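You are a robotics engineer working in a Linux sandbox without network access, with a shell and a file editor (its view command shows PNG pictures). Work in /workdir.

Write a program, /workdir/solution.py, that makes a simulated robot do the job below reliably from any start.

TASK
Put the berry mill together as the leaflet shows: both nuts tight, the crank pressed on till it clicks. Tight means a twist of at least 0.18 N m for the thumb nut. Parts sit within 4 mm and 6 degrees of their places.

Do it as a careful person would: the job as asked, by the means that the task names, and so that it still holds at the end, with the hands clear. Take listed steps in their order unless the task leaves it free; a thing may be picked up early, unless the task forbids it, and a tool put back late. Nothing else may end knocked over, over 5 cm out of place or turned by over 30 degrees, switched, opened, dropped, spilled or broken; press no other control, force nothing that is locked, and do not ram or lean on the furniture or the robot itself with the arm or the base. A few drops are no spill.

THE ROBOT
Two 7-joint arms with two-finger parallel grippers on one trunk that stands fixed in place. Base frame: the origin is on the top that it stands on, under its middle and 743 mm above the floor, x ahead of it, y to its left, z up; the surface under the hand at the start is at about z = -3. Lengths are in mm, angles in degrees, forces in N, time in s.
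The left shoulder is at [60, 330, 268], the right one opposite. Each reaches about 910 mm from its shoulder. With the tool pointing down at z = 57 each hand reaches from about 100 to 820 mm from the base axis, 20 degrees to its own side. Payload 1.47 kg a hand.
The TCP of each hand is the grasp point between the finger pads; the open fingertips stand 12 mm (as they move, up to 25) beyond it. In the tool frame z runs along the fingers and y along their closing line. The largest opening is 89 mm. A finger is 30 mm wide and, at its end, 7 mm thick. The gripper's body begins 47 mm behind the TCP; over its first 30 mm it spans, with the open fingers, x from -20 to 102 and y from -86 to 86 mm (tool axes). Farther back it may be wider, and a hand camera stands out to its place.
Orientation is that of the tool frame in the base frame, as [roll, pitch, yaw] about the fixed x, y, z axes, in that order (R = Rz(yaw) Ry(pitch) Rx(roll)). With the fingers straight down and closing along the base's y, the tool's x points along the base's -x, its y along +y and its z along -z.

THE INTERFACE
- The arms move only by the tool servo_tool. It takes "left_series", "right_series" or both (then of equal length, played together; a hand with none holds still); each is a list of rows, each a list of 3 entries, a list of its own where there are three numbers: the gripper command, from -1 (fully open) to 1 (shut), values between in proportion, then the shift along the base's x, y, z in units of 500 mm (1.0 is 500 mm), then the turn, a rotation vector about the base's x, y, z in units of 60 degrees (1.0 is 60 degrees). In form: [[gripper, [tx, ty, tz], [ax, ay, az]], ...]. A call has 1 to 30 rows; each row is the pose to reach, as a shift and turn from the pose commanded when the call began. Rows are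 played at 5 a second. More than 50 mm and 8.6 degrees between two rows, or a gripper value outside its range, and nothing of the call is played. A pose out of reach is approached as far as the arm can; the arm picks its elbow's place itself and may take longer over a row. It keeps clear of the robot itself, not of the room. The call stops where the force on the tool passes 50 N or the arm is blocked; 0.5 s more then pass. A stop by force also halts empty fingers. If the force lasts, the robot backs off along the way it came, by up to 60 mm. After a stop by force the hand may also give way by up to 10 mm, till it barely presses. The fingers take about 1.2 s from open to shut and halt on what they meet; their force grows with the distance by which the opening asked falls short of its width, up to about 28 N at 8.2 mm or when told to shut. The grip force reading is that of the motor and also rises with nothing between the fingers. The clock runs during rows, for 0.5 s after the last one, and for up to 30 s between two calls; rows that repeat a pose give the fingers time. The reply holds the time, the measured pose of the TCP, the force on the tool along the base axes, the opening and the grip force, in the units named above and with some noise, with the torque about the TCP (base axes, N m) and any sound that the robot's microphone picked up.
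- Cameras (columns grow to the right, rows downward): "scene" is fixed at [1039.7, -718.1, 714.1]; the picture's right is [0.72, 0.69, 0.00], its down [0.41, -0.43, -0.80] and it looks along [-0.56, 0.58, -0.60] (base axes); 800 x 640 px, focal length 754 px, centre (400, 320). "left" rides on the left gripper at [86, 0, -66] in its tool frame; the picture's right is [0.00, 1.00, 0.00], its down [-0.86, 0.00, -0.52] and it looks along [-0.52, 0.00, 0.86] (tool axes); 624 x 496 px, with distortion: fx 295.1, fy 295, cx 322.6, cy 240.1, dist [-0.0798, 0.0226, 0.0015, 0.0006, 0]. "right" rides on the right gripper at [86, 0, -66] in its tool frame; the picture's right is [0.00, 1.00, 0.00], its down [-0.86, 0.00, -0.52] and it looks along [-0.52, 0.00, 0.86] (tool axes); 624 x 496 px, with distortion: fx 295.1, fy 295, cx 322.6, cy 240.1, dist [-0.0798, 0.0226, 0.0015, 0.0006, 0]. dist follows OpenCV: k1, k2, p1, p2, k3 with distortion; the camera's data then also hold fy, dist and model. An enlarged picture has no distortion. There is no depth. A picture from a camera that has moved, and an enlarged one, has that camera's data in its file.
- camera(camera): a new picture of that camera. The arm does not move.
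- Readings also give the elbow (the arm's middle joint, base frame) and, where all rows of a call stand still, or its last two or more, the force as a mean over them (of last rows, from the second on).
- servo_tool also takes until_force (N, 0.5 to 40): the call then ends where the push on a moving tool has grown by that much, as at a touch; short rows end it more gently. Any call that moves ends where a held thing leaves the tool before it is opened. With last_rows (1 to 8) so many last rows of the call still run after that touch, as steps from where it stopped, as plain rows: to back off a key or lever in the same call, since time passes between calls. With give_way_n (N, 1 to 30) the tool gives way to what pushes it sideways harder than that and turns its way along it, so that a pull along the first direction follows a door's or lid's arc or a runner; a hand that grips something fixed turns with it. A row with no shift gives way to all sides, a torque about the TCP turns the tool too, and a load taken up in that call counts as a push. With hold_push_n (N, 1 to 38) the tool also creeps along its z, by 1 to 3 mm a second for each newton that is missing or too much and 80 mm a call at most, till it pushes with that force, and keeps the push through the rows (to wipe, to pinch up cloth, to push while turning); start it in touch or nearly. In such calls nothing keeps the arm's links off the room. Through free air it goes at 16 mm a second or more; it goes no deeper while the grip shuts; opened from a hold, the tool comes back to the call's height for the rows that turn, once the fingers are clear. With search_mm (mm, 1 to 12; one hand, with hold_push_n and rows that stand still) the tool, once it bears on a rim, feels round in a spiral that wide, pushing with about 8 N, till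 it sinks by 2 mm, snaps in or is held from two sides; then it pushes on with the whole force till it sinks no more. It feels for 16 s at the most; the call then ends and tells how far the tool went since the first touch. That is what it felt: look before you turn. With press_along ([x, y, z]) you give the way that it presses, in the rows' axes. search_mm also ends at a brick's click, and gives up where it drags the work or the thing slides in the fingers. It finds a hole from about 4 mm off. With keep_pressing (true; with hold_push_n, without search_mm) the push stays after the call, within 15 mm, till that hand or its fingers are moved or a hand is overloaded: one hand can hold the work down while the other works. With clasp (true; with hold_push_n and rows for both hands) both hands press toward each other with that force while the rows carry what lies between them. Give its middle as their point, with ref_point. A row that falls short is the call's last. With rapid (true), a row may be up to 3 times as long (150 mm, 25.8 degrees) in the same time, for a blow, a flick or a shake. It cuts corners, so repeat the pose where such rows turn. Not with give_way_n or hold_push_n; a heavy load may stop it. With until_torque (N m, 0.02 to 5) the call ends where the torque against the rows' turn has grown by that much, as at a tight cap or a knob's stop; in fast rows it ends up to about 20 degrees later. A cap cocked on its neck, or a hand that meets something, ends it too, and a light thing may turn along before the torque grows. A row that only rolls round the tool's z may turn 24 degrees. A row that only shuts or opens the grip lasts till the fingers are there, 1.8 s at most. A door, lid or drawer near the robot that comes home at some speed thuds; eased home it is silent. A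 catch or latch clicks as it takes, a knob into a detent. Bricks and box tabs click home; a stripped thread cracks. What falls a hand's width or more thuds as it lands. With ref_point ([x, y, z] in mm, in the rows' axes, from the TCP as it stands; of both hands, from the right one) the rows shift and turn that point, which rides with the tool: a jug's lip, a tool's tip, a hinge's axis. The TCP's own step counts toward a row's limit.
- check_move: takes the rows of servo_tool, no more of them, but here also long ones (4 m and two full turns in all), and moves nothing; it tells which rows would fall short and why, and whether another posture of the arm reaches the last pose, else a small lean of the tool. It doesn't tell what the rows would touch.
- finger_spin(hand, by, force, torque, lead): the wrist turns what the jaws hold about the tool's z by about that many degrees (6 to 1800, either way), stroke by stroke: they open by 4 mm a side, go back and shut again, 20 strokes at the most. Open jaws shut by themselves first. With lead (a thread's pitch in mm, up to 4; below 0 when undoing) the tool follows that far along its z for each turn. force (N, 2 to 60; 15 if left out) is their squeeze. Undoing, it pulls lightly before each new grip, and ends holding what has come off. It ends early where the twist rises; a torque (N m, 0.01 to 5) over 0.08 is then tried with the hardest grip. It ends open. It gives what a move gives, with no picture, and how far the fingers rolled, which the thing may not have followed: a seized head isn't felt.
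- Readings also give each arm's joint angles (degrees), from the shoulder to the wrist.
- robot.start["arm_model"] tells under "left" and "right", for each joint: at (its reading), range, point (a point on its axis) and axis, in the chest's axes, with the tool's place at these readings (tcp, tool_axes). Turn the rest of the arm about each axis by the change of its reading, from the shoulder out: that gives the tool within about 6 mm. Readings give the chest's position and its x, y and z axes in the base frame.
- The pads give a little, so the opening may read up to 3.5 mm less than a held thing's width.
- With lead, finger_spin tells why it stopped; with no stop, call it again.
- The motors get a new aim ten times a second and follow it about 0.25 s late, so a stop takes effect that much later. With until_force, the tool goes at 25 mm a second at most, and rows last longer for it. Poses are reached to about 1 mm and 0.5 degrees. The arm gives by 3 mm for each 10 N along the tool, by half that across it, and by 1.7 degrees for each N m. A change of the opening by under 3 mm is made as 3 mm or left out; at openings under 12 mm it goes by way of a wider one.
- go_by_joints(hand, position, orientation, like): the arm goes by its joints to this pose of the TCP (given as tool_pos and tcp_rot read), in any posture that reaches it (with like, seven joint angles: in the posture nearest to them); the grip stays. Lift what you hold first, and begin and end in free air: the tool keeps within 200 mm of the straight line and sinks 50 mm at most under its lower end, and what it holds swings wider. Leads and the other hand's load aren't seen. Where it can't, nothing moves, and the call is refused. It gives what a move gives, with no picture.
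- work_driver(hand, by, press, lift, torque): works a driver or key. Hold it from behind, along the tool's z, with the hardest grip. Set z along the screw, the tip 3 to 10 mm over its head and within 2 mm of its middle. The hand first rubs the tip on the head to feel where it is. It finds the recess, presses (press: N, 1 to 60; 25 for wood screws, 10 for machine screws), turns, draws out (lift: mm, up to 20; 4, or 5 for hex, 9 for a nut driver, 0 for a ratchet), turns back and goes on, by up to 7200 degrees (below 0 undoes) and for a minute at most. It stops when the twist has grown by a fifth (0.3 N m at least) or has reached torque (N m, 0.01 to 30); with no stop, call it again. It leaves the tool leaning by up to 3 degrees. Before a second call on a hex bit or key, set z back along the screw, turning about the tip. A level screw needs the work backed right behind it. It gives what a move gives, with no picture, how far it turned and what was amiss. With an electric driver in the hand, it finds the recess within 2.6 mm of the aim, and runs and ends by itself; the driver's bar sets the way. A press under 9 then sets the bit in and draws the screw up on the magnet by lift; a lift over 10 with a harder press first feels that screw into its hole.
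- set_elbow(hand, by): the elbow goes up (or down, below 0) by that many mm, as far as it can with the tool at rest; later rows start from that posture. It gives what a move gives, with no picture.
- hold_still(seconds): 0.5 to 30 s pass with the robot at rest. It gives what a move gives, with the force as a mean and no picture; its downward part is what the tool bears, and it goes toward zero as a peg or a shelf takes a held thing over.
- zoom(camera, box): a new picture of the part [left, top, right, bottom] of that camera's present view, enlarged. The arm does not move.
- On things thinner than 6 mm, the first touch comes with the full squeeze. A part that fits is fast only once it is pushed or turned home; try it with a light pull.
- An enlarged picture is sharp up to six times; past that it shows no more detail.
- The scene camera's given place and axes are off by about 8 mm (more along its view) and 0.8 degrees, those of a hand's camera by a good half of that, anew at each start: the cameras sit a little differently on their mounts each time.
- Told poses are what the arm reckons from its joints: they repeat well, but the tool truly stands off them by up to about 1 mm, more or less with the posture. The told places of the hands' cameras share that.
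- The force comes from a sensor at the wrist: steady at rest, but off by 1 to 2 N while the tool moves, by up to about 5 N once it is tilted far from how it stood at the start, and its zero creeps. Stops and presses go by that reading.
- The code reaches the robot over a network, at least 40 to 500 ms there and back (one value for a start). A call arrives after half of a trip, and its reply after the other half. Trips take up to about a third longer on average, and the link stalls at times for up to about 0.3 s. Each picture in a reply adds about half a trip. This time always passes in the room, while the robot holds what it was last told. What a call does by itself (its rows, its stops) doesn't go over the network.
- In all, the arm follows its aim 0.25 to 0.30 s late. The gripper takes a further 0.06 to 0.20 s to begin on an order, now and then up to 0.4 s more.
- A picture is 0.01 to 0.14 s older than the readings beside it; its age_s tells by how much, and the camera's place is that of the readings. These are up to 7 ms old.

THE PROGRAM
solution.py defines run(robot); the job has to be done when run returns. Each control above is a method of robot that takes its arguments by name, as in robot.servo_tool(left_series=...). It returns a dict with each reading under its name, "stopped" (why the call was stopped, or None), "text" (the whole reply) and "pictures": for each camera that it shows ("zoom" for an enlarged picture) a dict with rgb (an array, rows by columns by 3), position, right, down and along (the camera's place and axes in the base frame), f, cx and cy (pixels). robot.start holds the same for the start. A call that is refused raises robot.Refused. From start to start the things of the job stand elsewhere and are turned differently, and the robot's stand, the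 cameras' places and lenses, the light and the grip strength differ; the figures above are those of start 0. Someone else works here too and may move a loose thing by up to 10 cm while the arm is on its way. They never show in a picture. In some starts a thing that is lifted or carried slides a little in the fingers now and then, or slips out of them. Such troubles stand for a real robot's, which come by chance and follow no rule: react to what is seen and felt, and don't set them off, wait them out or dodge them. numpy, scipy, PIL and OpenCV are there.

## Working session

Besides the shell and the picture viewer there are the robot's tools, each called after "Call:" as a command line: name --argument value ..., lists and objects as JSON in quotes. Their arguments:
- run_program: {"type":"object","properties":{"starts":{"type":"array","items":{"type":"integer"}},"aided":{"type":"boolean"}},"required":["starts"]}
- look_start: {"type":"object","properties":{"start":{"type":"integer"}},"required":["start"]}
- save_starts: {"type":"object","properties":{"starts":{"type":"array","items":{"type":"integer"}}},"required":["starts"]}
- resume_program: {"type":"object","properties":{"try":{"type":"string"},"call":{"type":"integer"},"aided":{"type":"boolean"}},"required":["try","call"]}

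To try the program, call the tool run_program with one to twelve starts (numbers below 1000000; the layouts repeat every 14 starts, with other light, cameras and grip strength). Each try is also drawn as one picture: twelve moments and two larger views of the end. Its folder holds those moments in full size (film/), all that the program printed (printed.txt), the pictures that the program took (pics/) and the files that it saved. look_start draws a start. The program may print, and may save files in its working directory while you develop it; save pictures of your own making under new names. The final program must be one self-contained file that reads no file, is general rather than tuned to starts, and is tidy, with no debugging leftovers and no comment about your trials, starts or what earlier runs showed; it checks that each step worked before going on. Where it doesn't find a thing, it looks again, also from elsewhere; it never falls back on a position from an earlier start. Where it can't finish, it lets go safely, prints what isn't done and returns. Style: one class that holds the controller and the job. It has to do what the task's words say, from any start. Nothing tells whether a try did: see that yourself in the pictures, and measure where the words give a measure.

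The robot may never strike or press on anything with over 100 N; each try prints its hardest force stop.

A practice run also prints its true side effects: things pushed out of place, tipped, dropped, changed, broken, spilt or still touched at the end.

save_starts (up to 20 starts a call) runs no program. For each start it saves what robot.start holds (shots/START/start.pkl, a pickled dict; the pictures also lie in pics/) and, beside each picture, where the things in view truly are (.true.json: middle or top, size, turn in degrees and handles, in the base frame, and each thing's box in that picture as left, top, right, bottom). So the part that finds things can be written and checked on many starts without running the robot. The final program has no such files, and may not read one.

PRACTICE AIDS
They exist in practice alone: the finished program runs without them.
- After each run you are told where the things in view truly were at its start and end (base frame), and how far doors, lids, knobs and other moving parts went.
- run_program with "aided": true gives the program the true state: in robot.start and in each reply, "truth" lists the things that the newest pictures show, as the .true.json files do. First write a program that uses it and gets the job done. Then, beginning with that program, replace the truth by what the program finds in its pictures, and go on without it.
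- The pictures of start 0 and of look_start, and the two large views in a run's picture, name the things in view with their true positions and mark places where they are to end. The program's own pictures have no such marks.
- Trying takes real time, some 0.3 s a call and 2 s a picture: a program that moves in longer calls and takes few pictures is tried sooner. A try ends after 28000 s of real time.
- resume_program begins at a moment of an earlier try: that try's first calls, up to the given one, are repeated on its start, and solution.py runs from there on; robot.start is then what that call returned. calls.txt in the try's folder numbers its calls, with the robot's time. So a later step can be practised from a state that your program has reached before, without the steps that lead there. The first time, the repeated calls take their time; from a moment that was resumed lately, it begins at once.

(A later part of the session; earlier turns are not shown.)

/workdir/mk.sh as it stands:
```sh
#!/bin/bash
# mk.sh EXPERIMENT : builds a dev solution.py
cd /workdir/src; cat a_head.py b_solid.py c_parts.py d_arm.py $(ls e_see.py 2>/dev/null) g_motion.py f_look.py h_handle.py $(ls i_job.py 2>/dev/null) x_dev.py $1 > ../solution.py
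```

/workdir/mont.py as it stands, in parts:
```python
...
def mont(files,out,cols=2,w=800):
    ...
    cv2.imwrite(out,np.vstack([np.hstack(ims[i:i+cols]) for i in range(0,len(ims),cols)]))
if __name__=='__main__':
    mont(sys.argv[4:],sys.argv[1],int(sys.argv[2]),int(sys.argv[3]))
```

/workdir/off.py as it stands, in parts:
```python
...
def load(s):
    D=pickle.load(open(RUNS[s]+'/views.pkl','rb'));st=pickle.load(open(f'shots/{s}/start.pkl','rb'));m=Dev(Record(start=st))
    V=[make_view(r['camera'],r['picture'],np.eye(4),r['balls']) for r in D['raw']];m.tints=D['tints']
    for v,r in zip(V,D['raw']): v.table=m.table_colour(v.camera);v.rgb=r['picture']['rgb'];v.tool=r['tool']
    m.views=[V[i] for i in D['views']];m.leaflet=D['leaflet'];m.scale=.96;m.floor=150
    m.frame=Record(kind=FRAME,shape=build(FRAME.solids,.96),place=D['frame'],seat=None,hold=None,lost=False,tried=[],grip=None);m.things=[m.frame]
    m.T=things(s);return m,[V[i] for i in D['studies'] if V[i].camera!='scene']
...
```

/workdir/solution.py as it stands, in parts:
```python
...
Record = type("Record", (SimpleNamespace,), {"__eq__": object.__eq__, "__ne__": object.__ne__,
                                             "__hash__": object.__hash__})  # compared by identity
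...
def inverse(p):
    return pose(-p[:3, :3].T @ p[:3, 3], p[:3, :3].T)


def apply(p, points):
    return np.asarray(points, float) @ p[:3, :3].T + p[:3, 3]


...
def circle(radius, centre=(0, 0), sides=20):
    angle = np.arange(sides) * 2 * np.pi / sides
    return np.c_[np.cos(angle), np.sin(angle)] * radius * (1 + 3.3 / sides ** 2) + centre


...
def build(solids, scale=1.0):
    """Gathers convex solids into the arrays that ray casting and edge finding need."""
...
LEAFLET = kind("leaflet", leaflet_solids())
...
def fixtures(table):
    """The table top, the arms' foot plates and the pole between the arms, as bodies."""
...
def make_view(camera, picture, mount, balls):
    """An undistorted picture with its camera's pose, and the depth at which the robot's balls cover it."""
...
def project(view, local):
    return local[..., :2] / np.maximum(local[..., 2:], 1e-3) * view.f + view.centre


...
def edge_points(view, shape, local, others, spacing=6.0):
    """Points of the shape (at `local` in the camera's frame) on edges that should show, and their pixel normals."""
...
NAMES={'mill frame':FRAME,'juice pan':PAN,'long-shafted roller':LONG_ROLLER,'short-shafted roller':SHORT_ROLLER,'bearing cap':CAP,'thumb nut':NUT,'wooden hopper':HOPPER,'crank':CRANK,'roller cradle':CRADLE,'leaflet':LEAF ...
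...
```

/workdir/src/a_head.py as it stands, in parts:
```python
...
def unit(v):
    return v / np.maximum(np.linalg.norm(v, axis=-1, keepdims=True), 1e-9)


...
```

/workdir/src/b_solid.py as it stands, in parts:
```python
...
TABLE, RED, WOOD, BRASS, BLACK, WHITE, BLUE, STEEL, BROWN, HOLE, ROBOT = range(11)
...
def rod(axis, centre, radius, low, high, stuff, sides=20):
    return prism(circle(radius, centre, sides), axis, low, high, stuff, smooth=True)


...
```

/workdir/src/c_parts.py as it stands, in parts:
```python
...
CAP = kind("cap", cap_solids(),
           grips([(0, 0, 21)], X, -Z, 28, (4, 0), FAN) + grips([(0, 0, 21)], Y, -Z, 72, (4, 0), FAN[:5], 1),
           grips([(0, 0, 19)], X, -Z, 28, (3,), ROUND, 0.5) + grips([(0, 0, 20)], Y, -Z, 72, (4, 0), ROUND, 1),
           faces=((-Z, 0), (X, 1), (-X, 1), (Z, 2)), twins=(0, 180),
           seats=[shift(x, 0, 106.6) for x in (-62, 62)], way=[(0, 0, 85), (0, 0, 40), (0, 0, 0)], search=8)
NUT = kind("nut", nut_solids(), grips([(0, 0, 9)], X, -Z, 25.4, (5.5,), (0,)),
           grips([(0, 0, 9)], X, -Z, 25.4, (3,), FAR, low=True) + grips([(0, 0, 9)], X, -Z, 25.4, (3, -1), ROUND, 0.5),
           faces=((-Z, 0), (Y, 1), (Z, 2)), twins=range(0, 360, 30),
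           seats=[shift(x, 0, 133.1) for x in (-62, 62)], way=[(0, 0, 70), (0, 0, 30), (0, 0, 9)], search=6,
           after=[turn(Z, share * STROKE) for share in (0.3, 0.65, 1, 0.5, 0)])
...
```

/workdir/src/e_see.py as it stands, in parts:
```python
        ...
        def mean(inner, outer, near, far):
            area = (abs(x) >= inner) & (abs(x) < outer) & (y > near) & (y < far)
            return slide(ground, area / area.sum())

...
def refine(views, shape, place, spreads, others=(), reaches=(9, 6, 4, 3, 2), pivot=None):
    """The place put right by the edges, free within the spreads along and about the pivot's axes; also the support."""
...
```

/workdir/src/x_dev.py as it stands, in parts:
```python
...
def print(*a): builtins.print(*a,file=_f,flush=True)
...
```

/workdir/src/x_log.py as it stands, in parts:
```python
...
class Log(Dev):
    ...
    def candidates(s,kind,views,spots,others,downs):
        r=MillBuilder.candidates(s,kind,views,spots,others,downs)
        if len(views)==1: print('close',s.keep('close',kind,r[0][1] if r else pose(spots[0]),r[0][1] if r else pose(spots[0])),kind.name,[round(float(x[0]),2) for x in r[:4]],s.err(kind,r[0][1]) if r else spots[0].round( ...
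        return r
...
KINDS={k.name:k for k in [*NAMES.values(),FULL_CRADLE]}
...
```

```bash
cd /workdir && export OMP_NUM_THREADS=1 OPENBLAS_NUM_THREADS=1 && sed -i "s/if len(views)==1: print('close'/if views[0] not in s.views: print('close'/" src/x_log.py && ./mk.sh x_log.py && cat mont.py && cat > ck.py <<'EOF'
exec(open('solution.py').read())
import sys,glob
from mont import mont
def rec(run,n):
    D=pickle.load(open(glob.glob(f'runs/{run}/chk/{n:03}.pkl')[0],'rb'));r=D['raw'];p=dict(r['picture']);p['rgb']=cv2.imdecode(p['rgb'],1)
    v=make_view(r['camera'],p,r['mount'],r['balls']);v.table=r['table'];v.rgb=p['rgb']
    D=Record(**D);D.v=v;D.k=KINDS[D.kind];D.shape=build(D.k.solids,D.scale)
    D.oth=fixtures(D.table)[1:]+[(build(LEAFLET.solids,D.leaf[1]),D.leaf[0])]+[(build(KINDS[k].solids,D.scale),q) for k,q in D.others]
    D.T=[t for t in r['truth'] or [] if NAMES[t['name']] is D.k];D.n=n
    return D
def err(D,place):
    c=apply(place,D.shape.middle)
    return min((c-t['centre'] for t in D.T),key=np.linalg.norm).round(1) if D.T else None
def draw(v,bodies,others=()):
    im=np.sqrt(v.rgb[...,::-1]*255.).astype(np.uint8).copy()
    for sh,p in bodies:
        loc=inverse(v.place)@p;pts,n=edge_points(v,sh,loc,list(others),5.)
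        for q in project(v,apply(loc,pts)): cv2.circle(im,(int(q[0]*8),int(q[1]*8)),7,(0,255,255),-1,shift=3)
    return im
if __name__=='__main__' and len(sys.argv)>2 and sys.argv[0]=='ck.py':
    ims=[]
    for n in sys.argv[2:]:
        D=rec(sys.argv[1],int(n.rstrip('br')));im=draw(D.v,[] if n[-1]=='r' else [(D.shape,D.before if n[-1]=='b' else D.after)],D.oth);cv2.putText(im,f'{n} {D.tag}',(4,20),0,.7,(255,255,0),2);ims.append(im)
    mont(ims,'v/a.png',2 if len(ims)<5 else 3,624 if len(ims)<5 else 450)
EOF
python ck.py 024_start6 164 166 167 171; sed -n '/check_hold #166/,/check_seat #167/p' runs/024_start6/dev.txt | cut -c1-200
```

```text
import sys,cv2,numpy as np
def mont(files,out,cols=2,w=800):
    ims=[]
    for f in files:
        im=cv2.imread(f) if isinstance(f,str) else f
        h=int(im.shape[0]*w/im.shape[1])
        im=cv2.resize(im,(w,h),interpolation=cv2.INTER_AREA)
        if isinstance(f,str): cv2.putText(im,f[-34:],(4,14),0,0.45,(0,255,255),1)
        ims.append(im)
    H=max(i.shape[0] for i in ims)
    ims=[np.pad(i,((0,H-i.shape[0]),(0,0),(0,0))) for i in ims]
    while len(ims)%cols: ims.append(np.zeros_like(ims[0]))
    cv2.imwrite(out,np.vstack([np.hstack(ims[i:i+cols]) for i in range(0,len(ims),cols)]))
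if __name__=='__main__':
    mont(sys.argv[4:],sys.argv[1],int(sys.argv[2]),int(sys.argv[3]))
check_hold #166 pan ok moved 6.1 4.0 sup [0.76, 0.57, 0.76, 0.74, 0.75, 0.81] agr [0.89 0.36] err [-0.5  0.2 -2.3] yaw -0.5 tilt 5
 . 141 servo {'until_f': 4}  l [332.3, 463.4, 68.1] F [-0.3, -0.3, -1.8] w 13.7 q [34, -28, -68, 159, -37, 41, 85]  
 . 142 servo {'until_f': 4}  l [327.2, 400.0, 67.7] F [-0.3, -0.3, -1.9] w 13.7 q [34, -31, -58, 164, -36, 40, 95]  
 . 143 servo {'until_f': 4}  l [325.4, 366.0, 50.9] F [-0.4, -0.3, -1.9] w 13.7 q [38, -26, -57, 167, -34, 34, 100]  
 . 144 servo {'until_f': 3} STOP l [324.5, 337.5, 51.2] F [-0.4, 0.5, -1.7] w 13.7 q [40, -26, -54, 168, -34, 33, 105]  ["stopped in row 14 (left hand): the force on the tool changed by as much as was
 . 145 servo   l [324.5, 337.5, 51.2] F [-0.4, 0.2, -1.8] w 13.7 q [40, -26, -54, 168, -34, 33, 105]  
 . 146 servo {'until_f': 3} STOP l [324.0, 338.6, 45.8] F [-0.5, 0.0, 0.0] w 13.7 q [41, -25, -56, 168, -32, 32, 104]  ["stopped in row 5 (left hand): the force on the tool changed by as much as was a
 . 147 servo   l [324.0, 338.4, 45.8] F [-0.1, -0.3, -0.7] w 29.3 q [41, -25, -55, 168, -33, 31, 104]  
 . 148 servo   l [324.8, 342.6, 106.0] F [-0.2, -0.4, -0.9] w 29.3 q [35, -40, -46, 165, -32, 50, 105]  
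check_seat #167 pan FAIL the pan sits askew moved 5.7 3.3 sup [0.73, 0.68, 0.43] agr [0.89 0.51] err [-0.6  0.5  2.5] yaw 0.4 tilt 0
```

View /workdir/v/a.png

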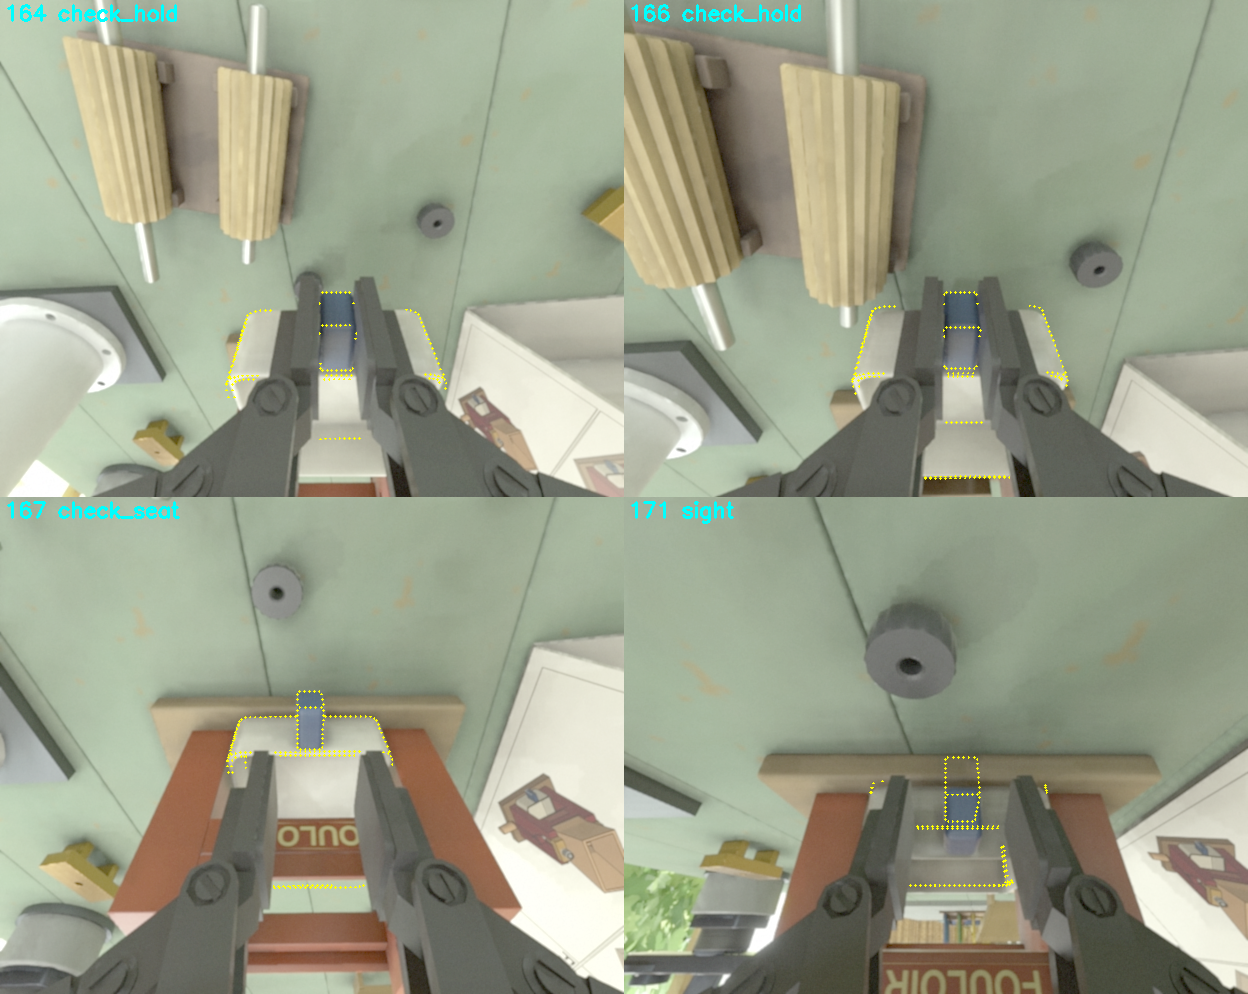

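```bash
cd /workdir && export OMP_NUM_THREADS=1 OPENBLAS_NUM_THREADS=1 && python ck.py 024_start4 194 152 229 228
```

```text
(no output)
```

View /workdir/v/a.png

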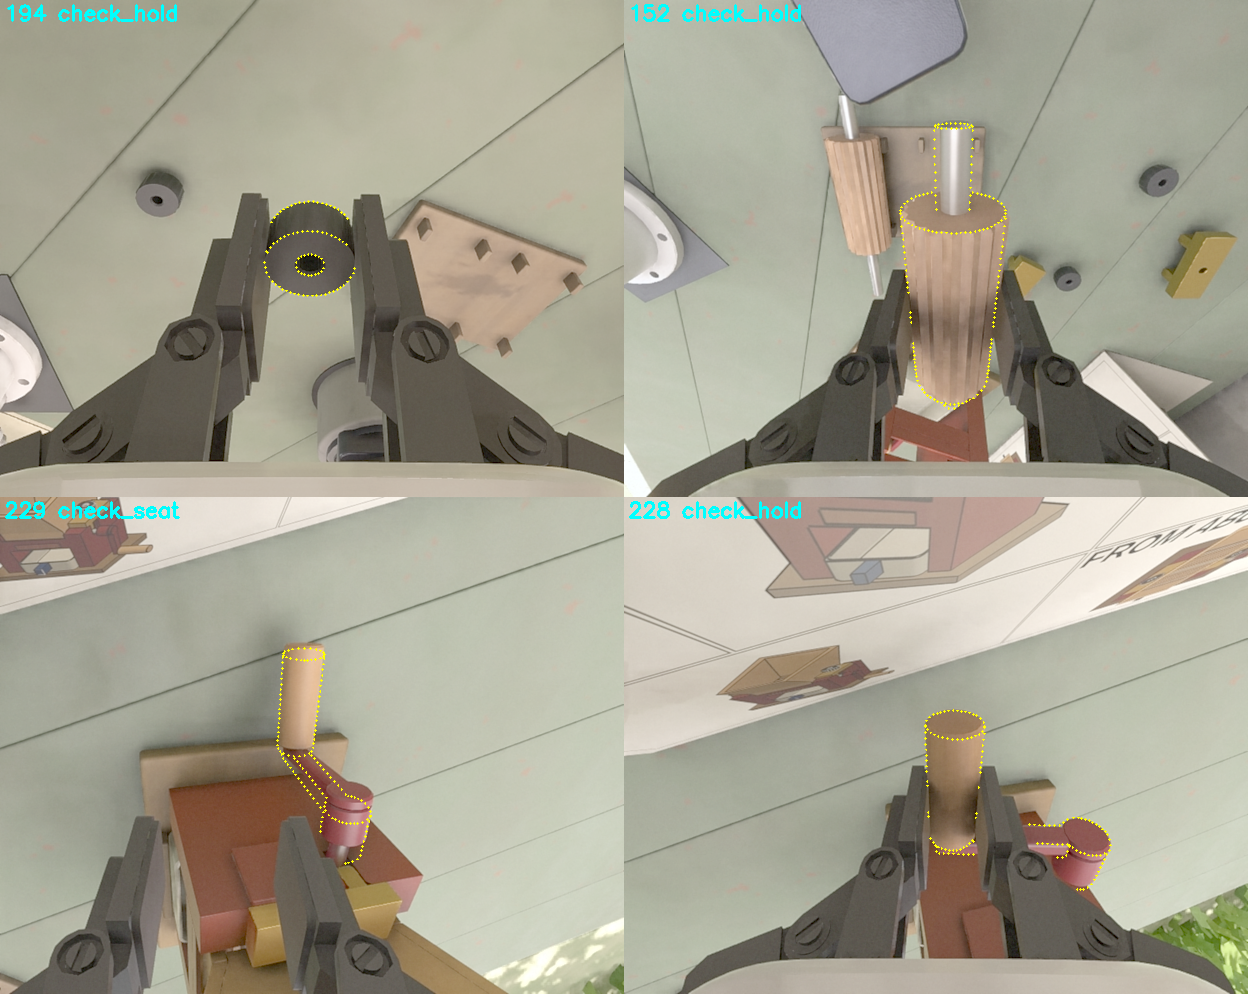

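```bash
cd /workdir && export OMP_NUM_THREADS=1 OPENBLAS_NUM_THREADS=1 && sed -n '/check_hold #208/,/check_seat #209/p' runs/024_start4/dev.txt | sed 's/{.*}//' | cut -c1-150 | head -9; cat > t23.py <<'EOF'
exec(open('ck.py').read())
def trial(ns,solids):
    out=[];S=[]
    for n in ns:
        D=R.setdefault(n,None) or rec('024_start4',n);R[n]=D;sh=build(solids,D.scale)
        p,s=refine([D.v],sh,D.after,(9,9,9,.3,.3,.3) if D.k is NUT else (9,9,9,1,1,1),D.oth,(6,4,3,2,2))
        e=min((apply(p,D.shape.middle)-t['centre'] for t in D.T),key=np.linalg.norm)-(0,-.3,-.8);ray=unit(p[:3,3]-D.v.place[:3,3])
        out.append(round(float(e@ray),1));S.append(s)
    return out,round(float(np.mean(S)),3)
R={}
print('cap',trial([171,172,173,174,176,181,182,183,184],CAP.solids))
for r in (12.0,12.25,12.5):
  for top,bot in ((15.5,3),(15,3),(14.5,3),(15,2)):
   for hole in (3.2,4.1):
    print(r,top,bot,hole,trial([191,192,193,194,196,201,202,203,204,206],[rod(2,(0,0),r,bot,top,BLACK),rod(2,(0,0),9,0,bot,BLACK),rod(2,(0,0),hole,-.02,top+.02,HOLE,12)]))
for r in (18,18.5,19):
  for L in (45,46):
   for rs in (5.5,6):
    print(r,L,rs,trial([149,150,151,152,154,156],[rod(0,(0,0),r,-L,L,WOOD),rod(0,(0,0),rs,-74,74,STEEL,12)]),trial([161,162,163,164,166],[rod(0,(0,0),r,-L,L,WOOD),rod(0,(0,0),rs,-74,104,STEEL,12)]))
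print([(t['name'],t['size']) for t in R[149].raw['truth']])
EOF
python t23.py
```

```text
check_hold #208 nut ok moved 0.4 0.3 sup [0.98, 0.98, 0.97, 0.46, 0.3, 0.45] agr [0.86 0.97] err [-1.2 -3.  -4.5] yaw 13.3 tilt 0
 . 299 servo   r [441.4, -146.4, 188.2] F [0.7, 0.2, -0.4] w 24.8 q [23, -6, 2, 131, 0, 55, -34]  
 . 300 servo  STOP r [441.7, -145.9, 164.6] F [0.4, 0.0, 0.4] w 24.8 q [23, -4, 3, 133, 0, 51, -34]  ["stopped in row 12 (right hand): the force on th
 . 301 servo  STOP r [440.7, -148.9, 161.7] F [0.5, 0.1, -0.2] w 24.0 q [23, -4, 2, 134, 0, 50, -36]  ['the right tool went since the first touch: [-1
 . 302 finge   r [443.1, -143.3, 161.1] F [0.1, -0.1, -0.1] w 35.6 q [16, -4, 10, 133, 1, 50, 134]  ['fingers rolled: 170.0', 'strokes: 2']
 . 303 servo   r [440.6, -149.6, 161.4] F [0.3, -0.2, -0.4] w 35.6 q [21, -4, 5, 134, 0, 50, -36]  
 . 304 finge   r [443.3, -143.2, 160.8] F [0.3, -0.1, -0.4] w 37.6 q [14, -4, 12, 133, 1, 50, 134]  ['fingers rolled: 170.0', 'strokes: 2']
 . 305 servo   r [440.9, -148.8, 161.2] F [0.6, 0.1, -0.2] w 37.6 q [19, -4, 6, 133, 1, 51, -36]  
 . 306 finge   r [443.1, -144.0, 161.6] F [0.5, 0.1, -0.1] w 38.0 q [13, -4, 13, 133, 1, 51, 134]  ['fingers rolled: 170.0', 'strokes: 2']
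cap ([1.9, 1.4, 1.7, 1.6, 0.8, 2.0, 1.7, 1.8, 1.4], 1.0)
12.0 15.5 3 3.2 ([-3.9, -2.5, -1.1, -0.7, 0.0, -4.3, -2.5, -0.6, -0.1, -1.2], 0.869)
12.0 15.5 3 4.1 ([-3.8, -2.7, -1.1, -0.5, 0.2, -4.5, -2.5, -0.6, 0.1, -1.0], 0.906)
12.0 15 3 3.2 ([-4.2, -3.4, -1.8, -1.6, -0.9, -5.1, -3.3, -1.8, -1.2, -1.9], 0.893)
12.0 15 3 4.1 ([-4.6, -3.5, -1.8, -1.7, -1.0, -5.1, -3.4, -1.9, -1.3, -1.9], 0.914)
12.0 14.5 3 3.2 ([-5.3, -4.5, -2.7, -2.9, -2.3, -5.7, -4.1, -3.1, -2.5, -2.9], 0.904)
12.0 14.5 3 4.1 ([-5.5, -4.5, -2.8, -3.0, -2.3, -5.8, -4.2, -3.2, -2.6, -3.0], 0.909)
12.0 15 2 3.2 ([-4.0, -2.7, -2.0, -1.5, -0.7, -4.5, -2.6, -0.6, -0.2, -2.0], 0.806)
12.0 15 2 4.1 ([-4.2, -3.1, -2.0, -1.0, -0.5, -4.6, -2.6, 0.6, 0.9, -1.7], 0.838)
12.25 15.5 3 3.2 ([0.7, 0.6, 1.2, 1.7, 2.4, -0.0, 0.7, 1.3, 2.0, 1.0], 0.884)
12.25 15.5 3 4.1 ([-0.1, 0.4, 1.1, 1.6, 2.2, -0.4, 0.5, 1.3, 2.0, 1.0], 0.926)
12.25 15 3 3.2 ([0.0, 0.1, 0.5, 0.5, 1.2, -0.8, -0.2, 0.1, 0.7, 0.2], 0.907)
12.25 15 3 4.1 ([-0.8, -0.4, 0.4, 0.3, 1.0, -1.2, -0.4, -0.1, 0.6, 0.0], 0.935)
12.25 14.5 3 3.2 ([-1.1, -1.4, -0.4, -0.9, -0.1, -1.6, -1.1, -1.2, -0.6, -1.0], 0.915)
12.25 14.5 3 4.1 ([-1.6, -1.6, -0.5, -1.1, -0.2, -1.9, -1.3, -1.4, -0.7, -1.2], 0.922)
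12.25 15 2 3.2 ([0.2, 0.6, 1.0, 1.3, 2.1, -0.3, 0.5, 1.2, 1.9, 0.8], 0.849)
12.25 15 2 4.1 ([-0.4, 0.2, 0.7, 1.6, 2.4, -0.6, 0.5, 2.0, 2.4, 0.8], 0.901)
12.5 15.5 3 3.2 ([4.9, 4.0, 3.6, 3.8, 4.6, 4.2, 3.7, 3.2, 3.9, 3.2], 0.887)
12.5 15.5 3 4.1 ([4.2, 3.6, 3.4, 3.7, 4.4, 3.6, 3.5, 3.1, 3.7, 3.0], 0.933)
12.5 15 3 3.2 ([4.1, 3.0, 2.7, 2.6, 3.2, 3.4, 2.9, 1.9, 2.6, 2.2], 0.901)
12.5 15 3 4.1 ([3.2, 2.3, 2.5, 2.3, 3.0, 2.9, 2.6, 1.7, 2.4, 1.9], 0.934)
12.5 14.5 3 3.2 ([2.9, 1.7, 1.9, 1.0, 2.1, 2.7, 2.0, 0.6, 1.2, 0.9], 0.92)
12.5 14.5 3 4.1 ([1.9, 1.4, 1.6, 0.9, 2.2, 2.2, 2.0, 0.5, 1.3, 0.7], 0.94)
12.5 15 2 3.2 ([4.7, 4.0, 3.6, 4.1, 4.8, 3.9, 3.7, 3.7, 4.2, 3.1], 0.878)
12.5 15 2 4.1 ([3.9, 3.4, 3.3, 4.1, 4.8, 3.6, 3.5, 3.6, 4.3, 3.0], 0.932)
18 45 5.5 ([-3.8, -1.6, -1.4, 0.9, 0.4, 0.6], 0.719) ([-2.8, -1.5, 1.0, 0.8, 2.4], 0.689)
18 45 6 ([-3.4, -1.7, -1.4, -0.1, 0.2, 0.3], 0.688) ([-2.7, -1.0, 0.9, 0.7, 2.5], 0.68)
18 46 5.5 ([1.1, 0.6, -0.2, 0.9, 0.3, 1.6], 0.758) ([1.4, 1.9, 2.0, 1.3, 2.3], 0.707)
18 46 6 ([1.7, 0.6, 0.1, 0.7, 0.6, 1.2], 0.698) ([1.6, 2.2, 1.9, 0.4, 2.3], 0.68)
18.5 45 5.5 ([-2.9, -0.9, 1.1, 1.6, 1.1, 1.1], 0.801) ([-0.7, 0.5, 2.2, 1.0, 2.7], 0.751)
18.5 45 6 ([-3.0, -0.9, 1.0, 1.4, 1.1, 1.1], 0.775) ([-1.0, 1.1, 2.3, 1.1, 2.6], 0.748)
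18.5 46 5.5 ([1.3, 2.2, 2.2, 3.1, 2.4, 2.9], 0.803) ([2.6, 2.7, 2.1, 1.1, 2.6], 0.753)
18.5 46 6 ([1.1, 2.2, 1.1, 2.4, 2.3, 2.4], 0.778) ([2.6, 3.0, 2.2, 1.2, 2.5], 0.72)
19 45 5.5 ([0.3, 0.4, 2.0, 4.1, 3.3, 2.1], 0.825) ([1.4, 1.7, 2.6, 1.6, 2.9], 0.786)
19 45 6 ([-0.1, 0.3, 2.1, 3.9, 3.3, 3.3], 0.791) ([1.1, 1.7, 2.7, 1.8, 3.0], 0.763)
19 46 5.5 ([2.6, 3.0, 3.2, 3.7, 3.4, 3.3], 0.84) ([3.6, 3.2, 2.6, 1.4, 2.7], 0.782)
19 46 6 ([2.3, 2.6, 3.3, 3.6, 3.4, 3.3], 0.815) ([3.4, 3.4, 2.6, 1.5, 2.8], 0.784)
[('mill frame', [196.0, 147.0, 139.0]), ('juice pan', [88.0, 154.0, 34.0]), ('long-shafted roller', [37.0, 37.0, 175.0]), ('short-shafted roller', [37.0, 37.0, 145.0]), ('bearing cap', [27.0, 71.0, 27.0]), ('bearing cap', [27.0, 71.0, 27.0]), ('wooden hopper', [90.0, 169.0, 88.0]), ('thumb nut', [26.0, 26.0, 16.0]), ('thumb nut', [26.0, 26.0, 16.0]), ('crank', [84.0, 22.0, 84.0]), ('roller cradle', [98.0, 128.0, 20.0])]
```

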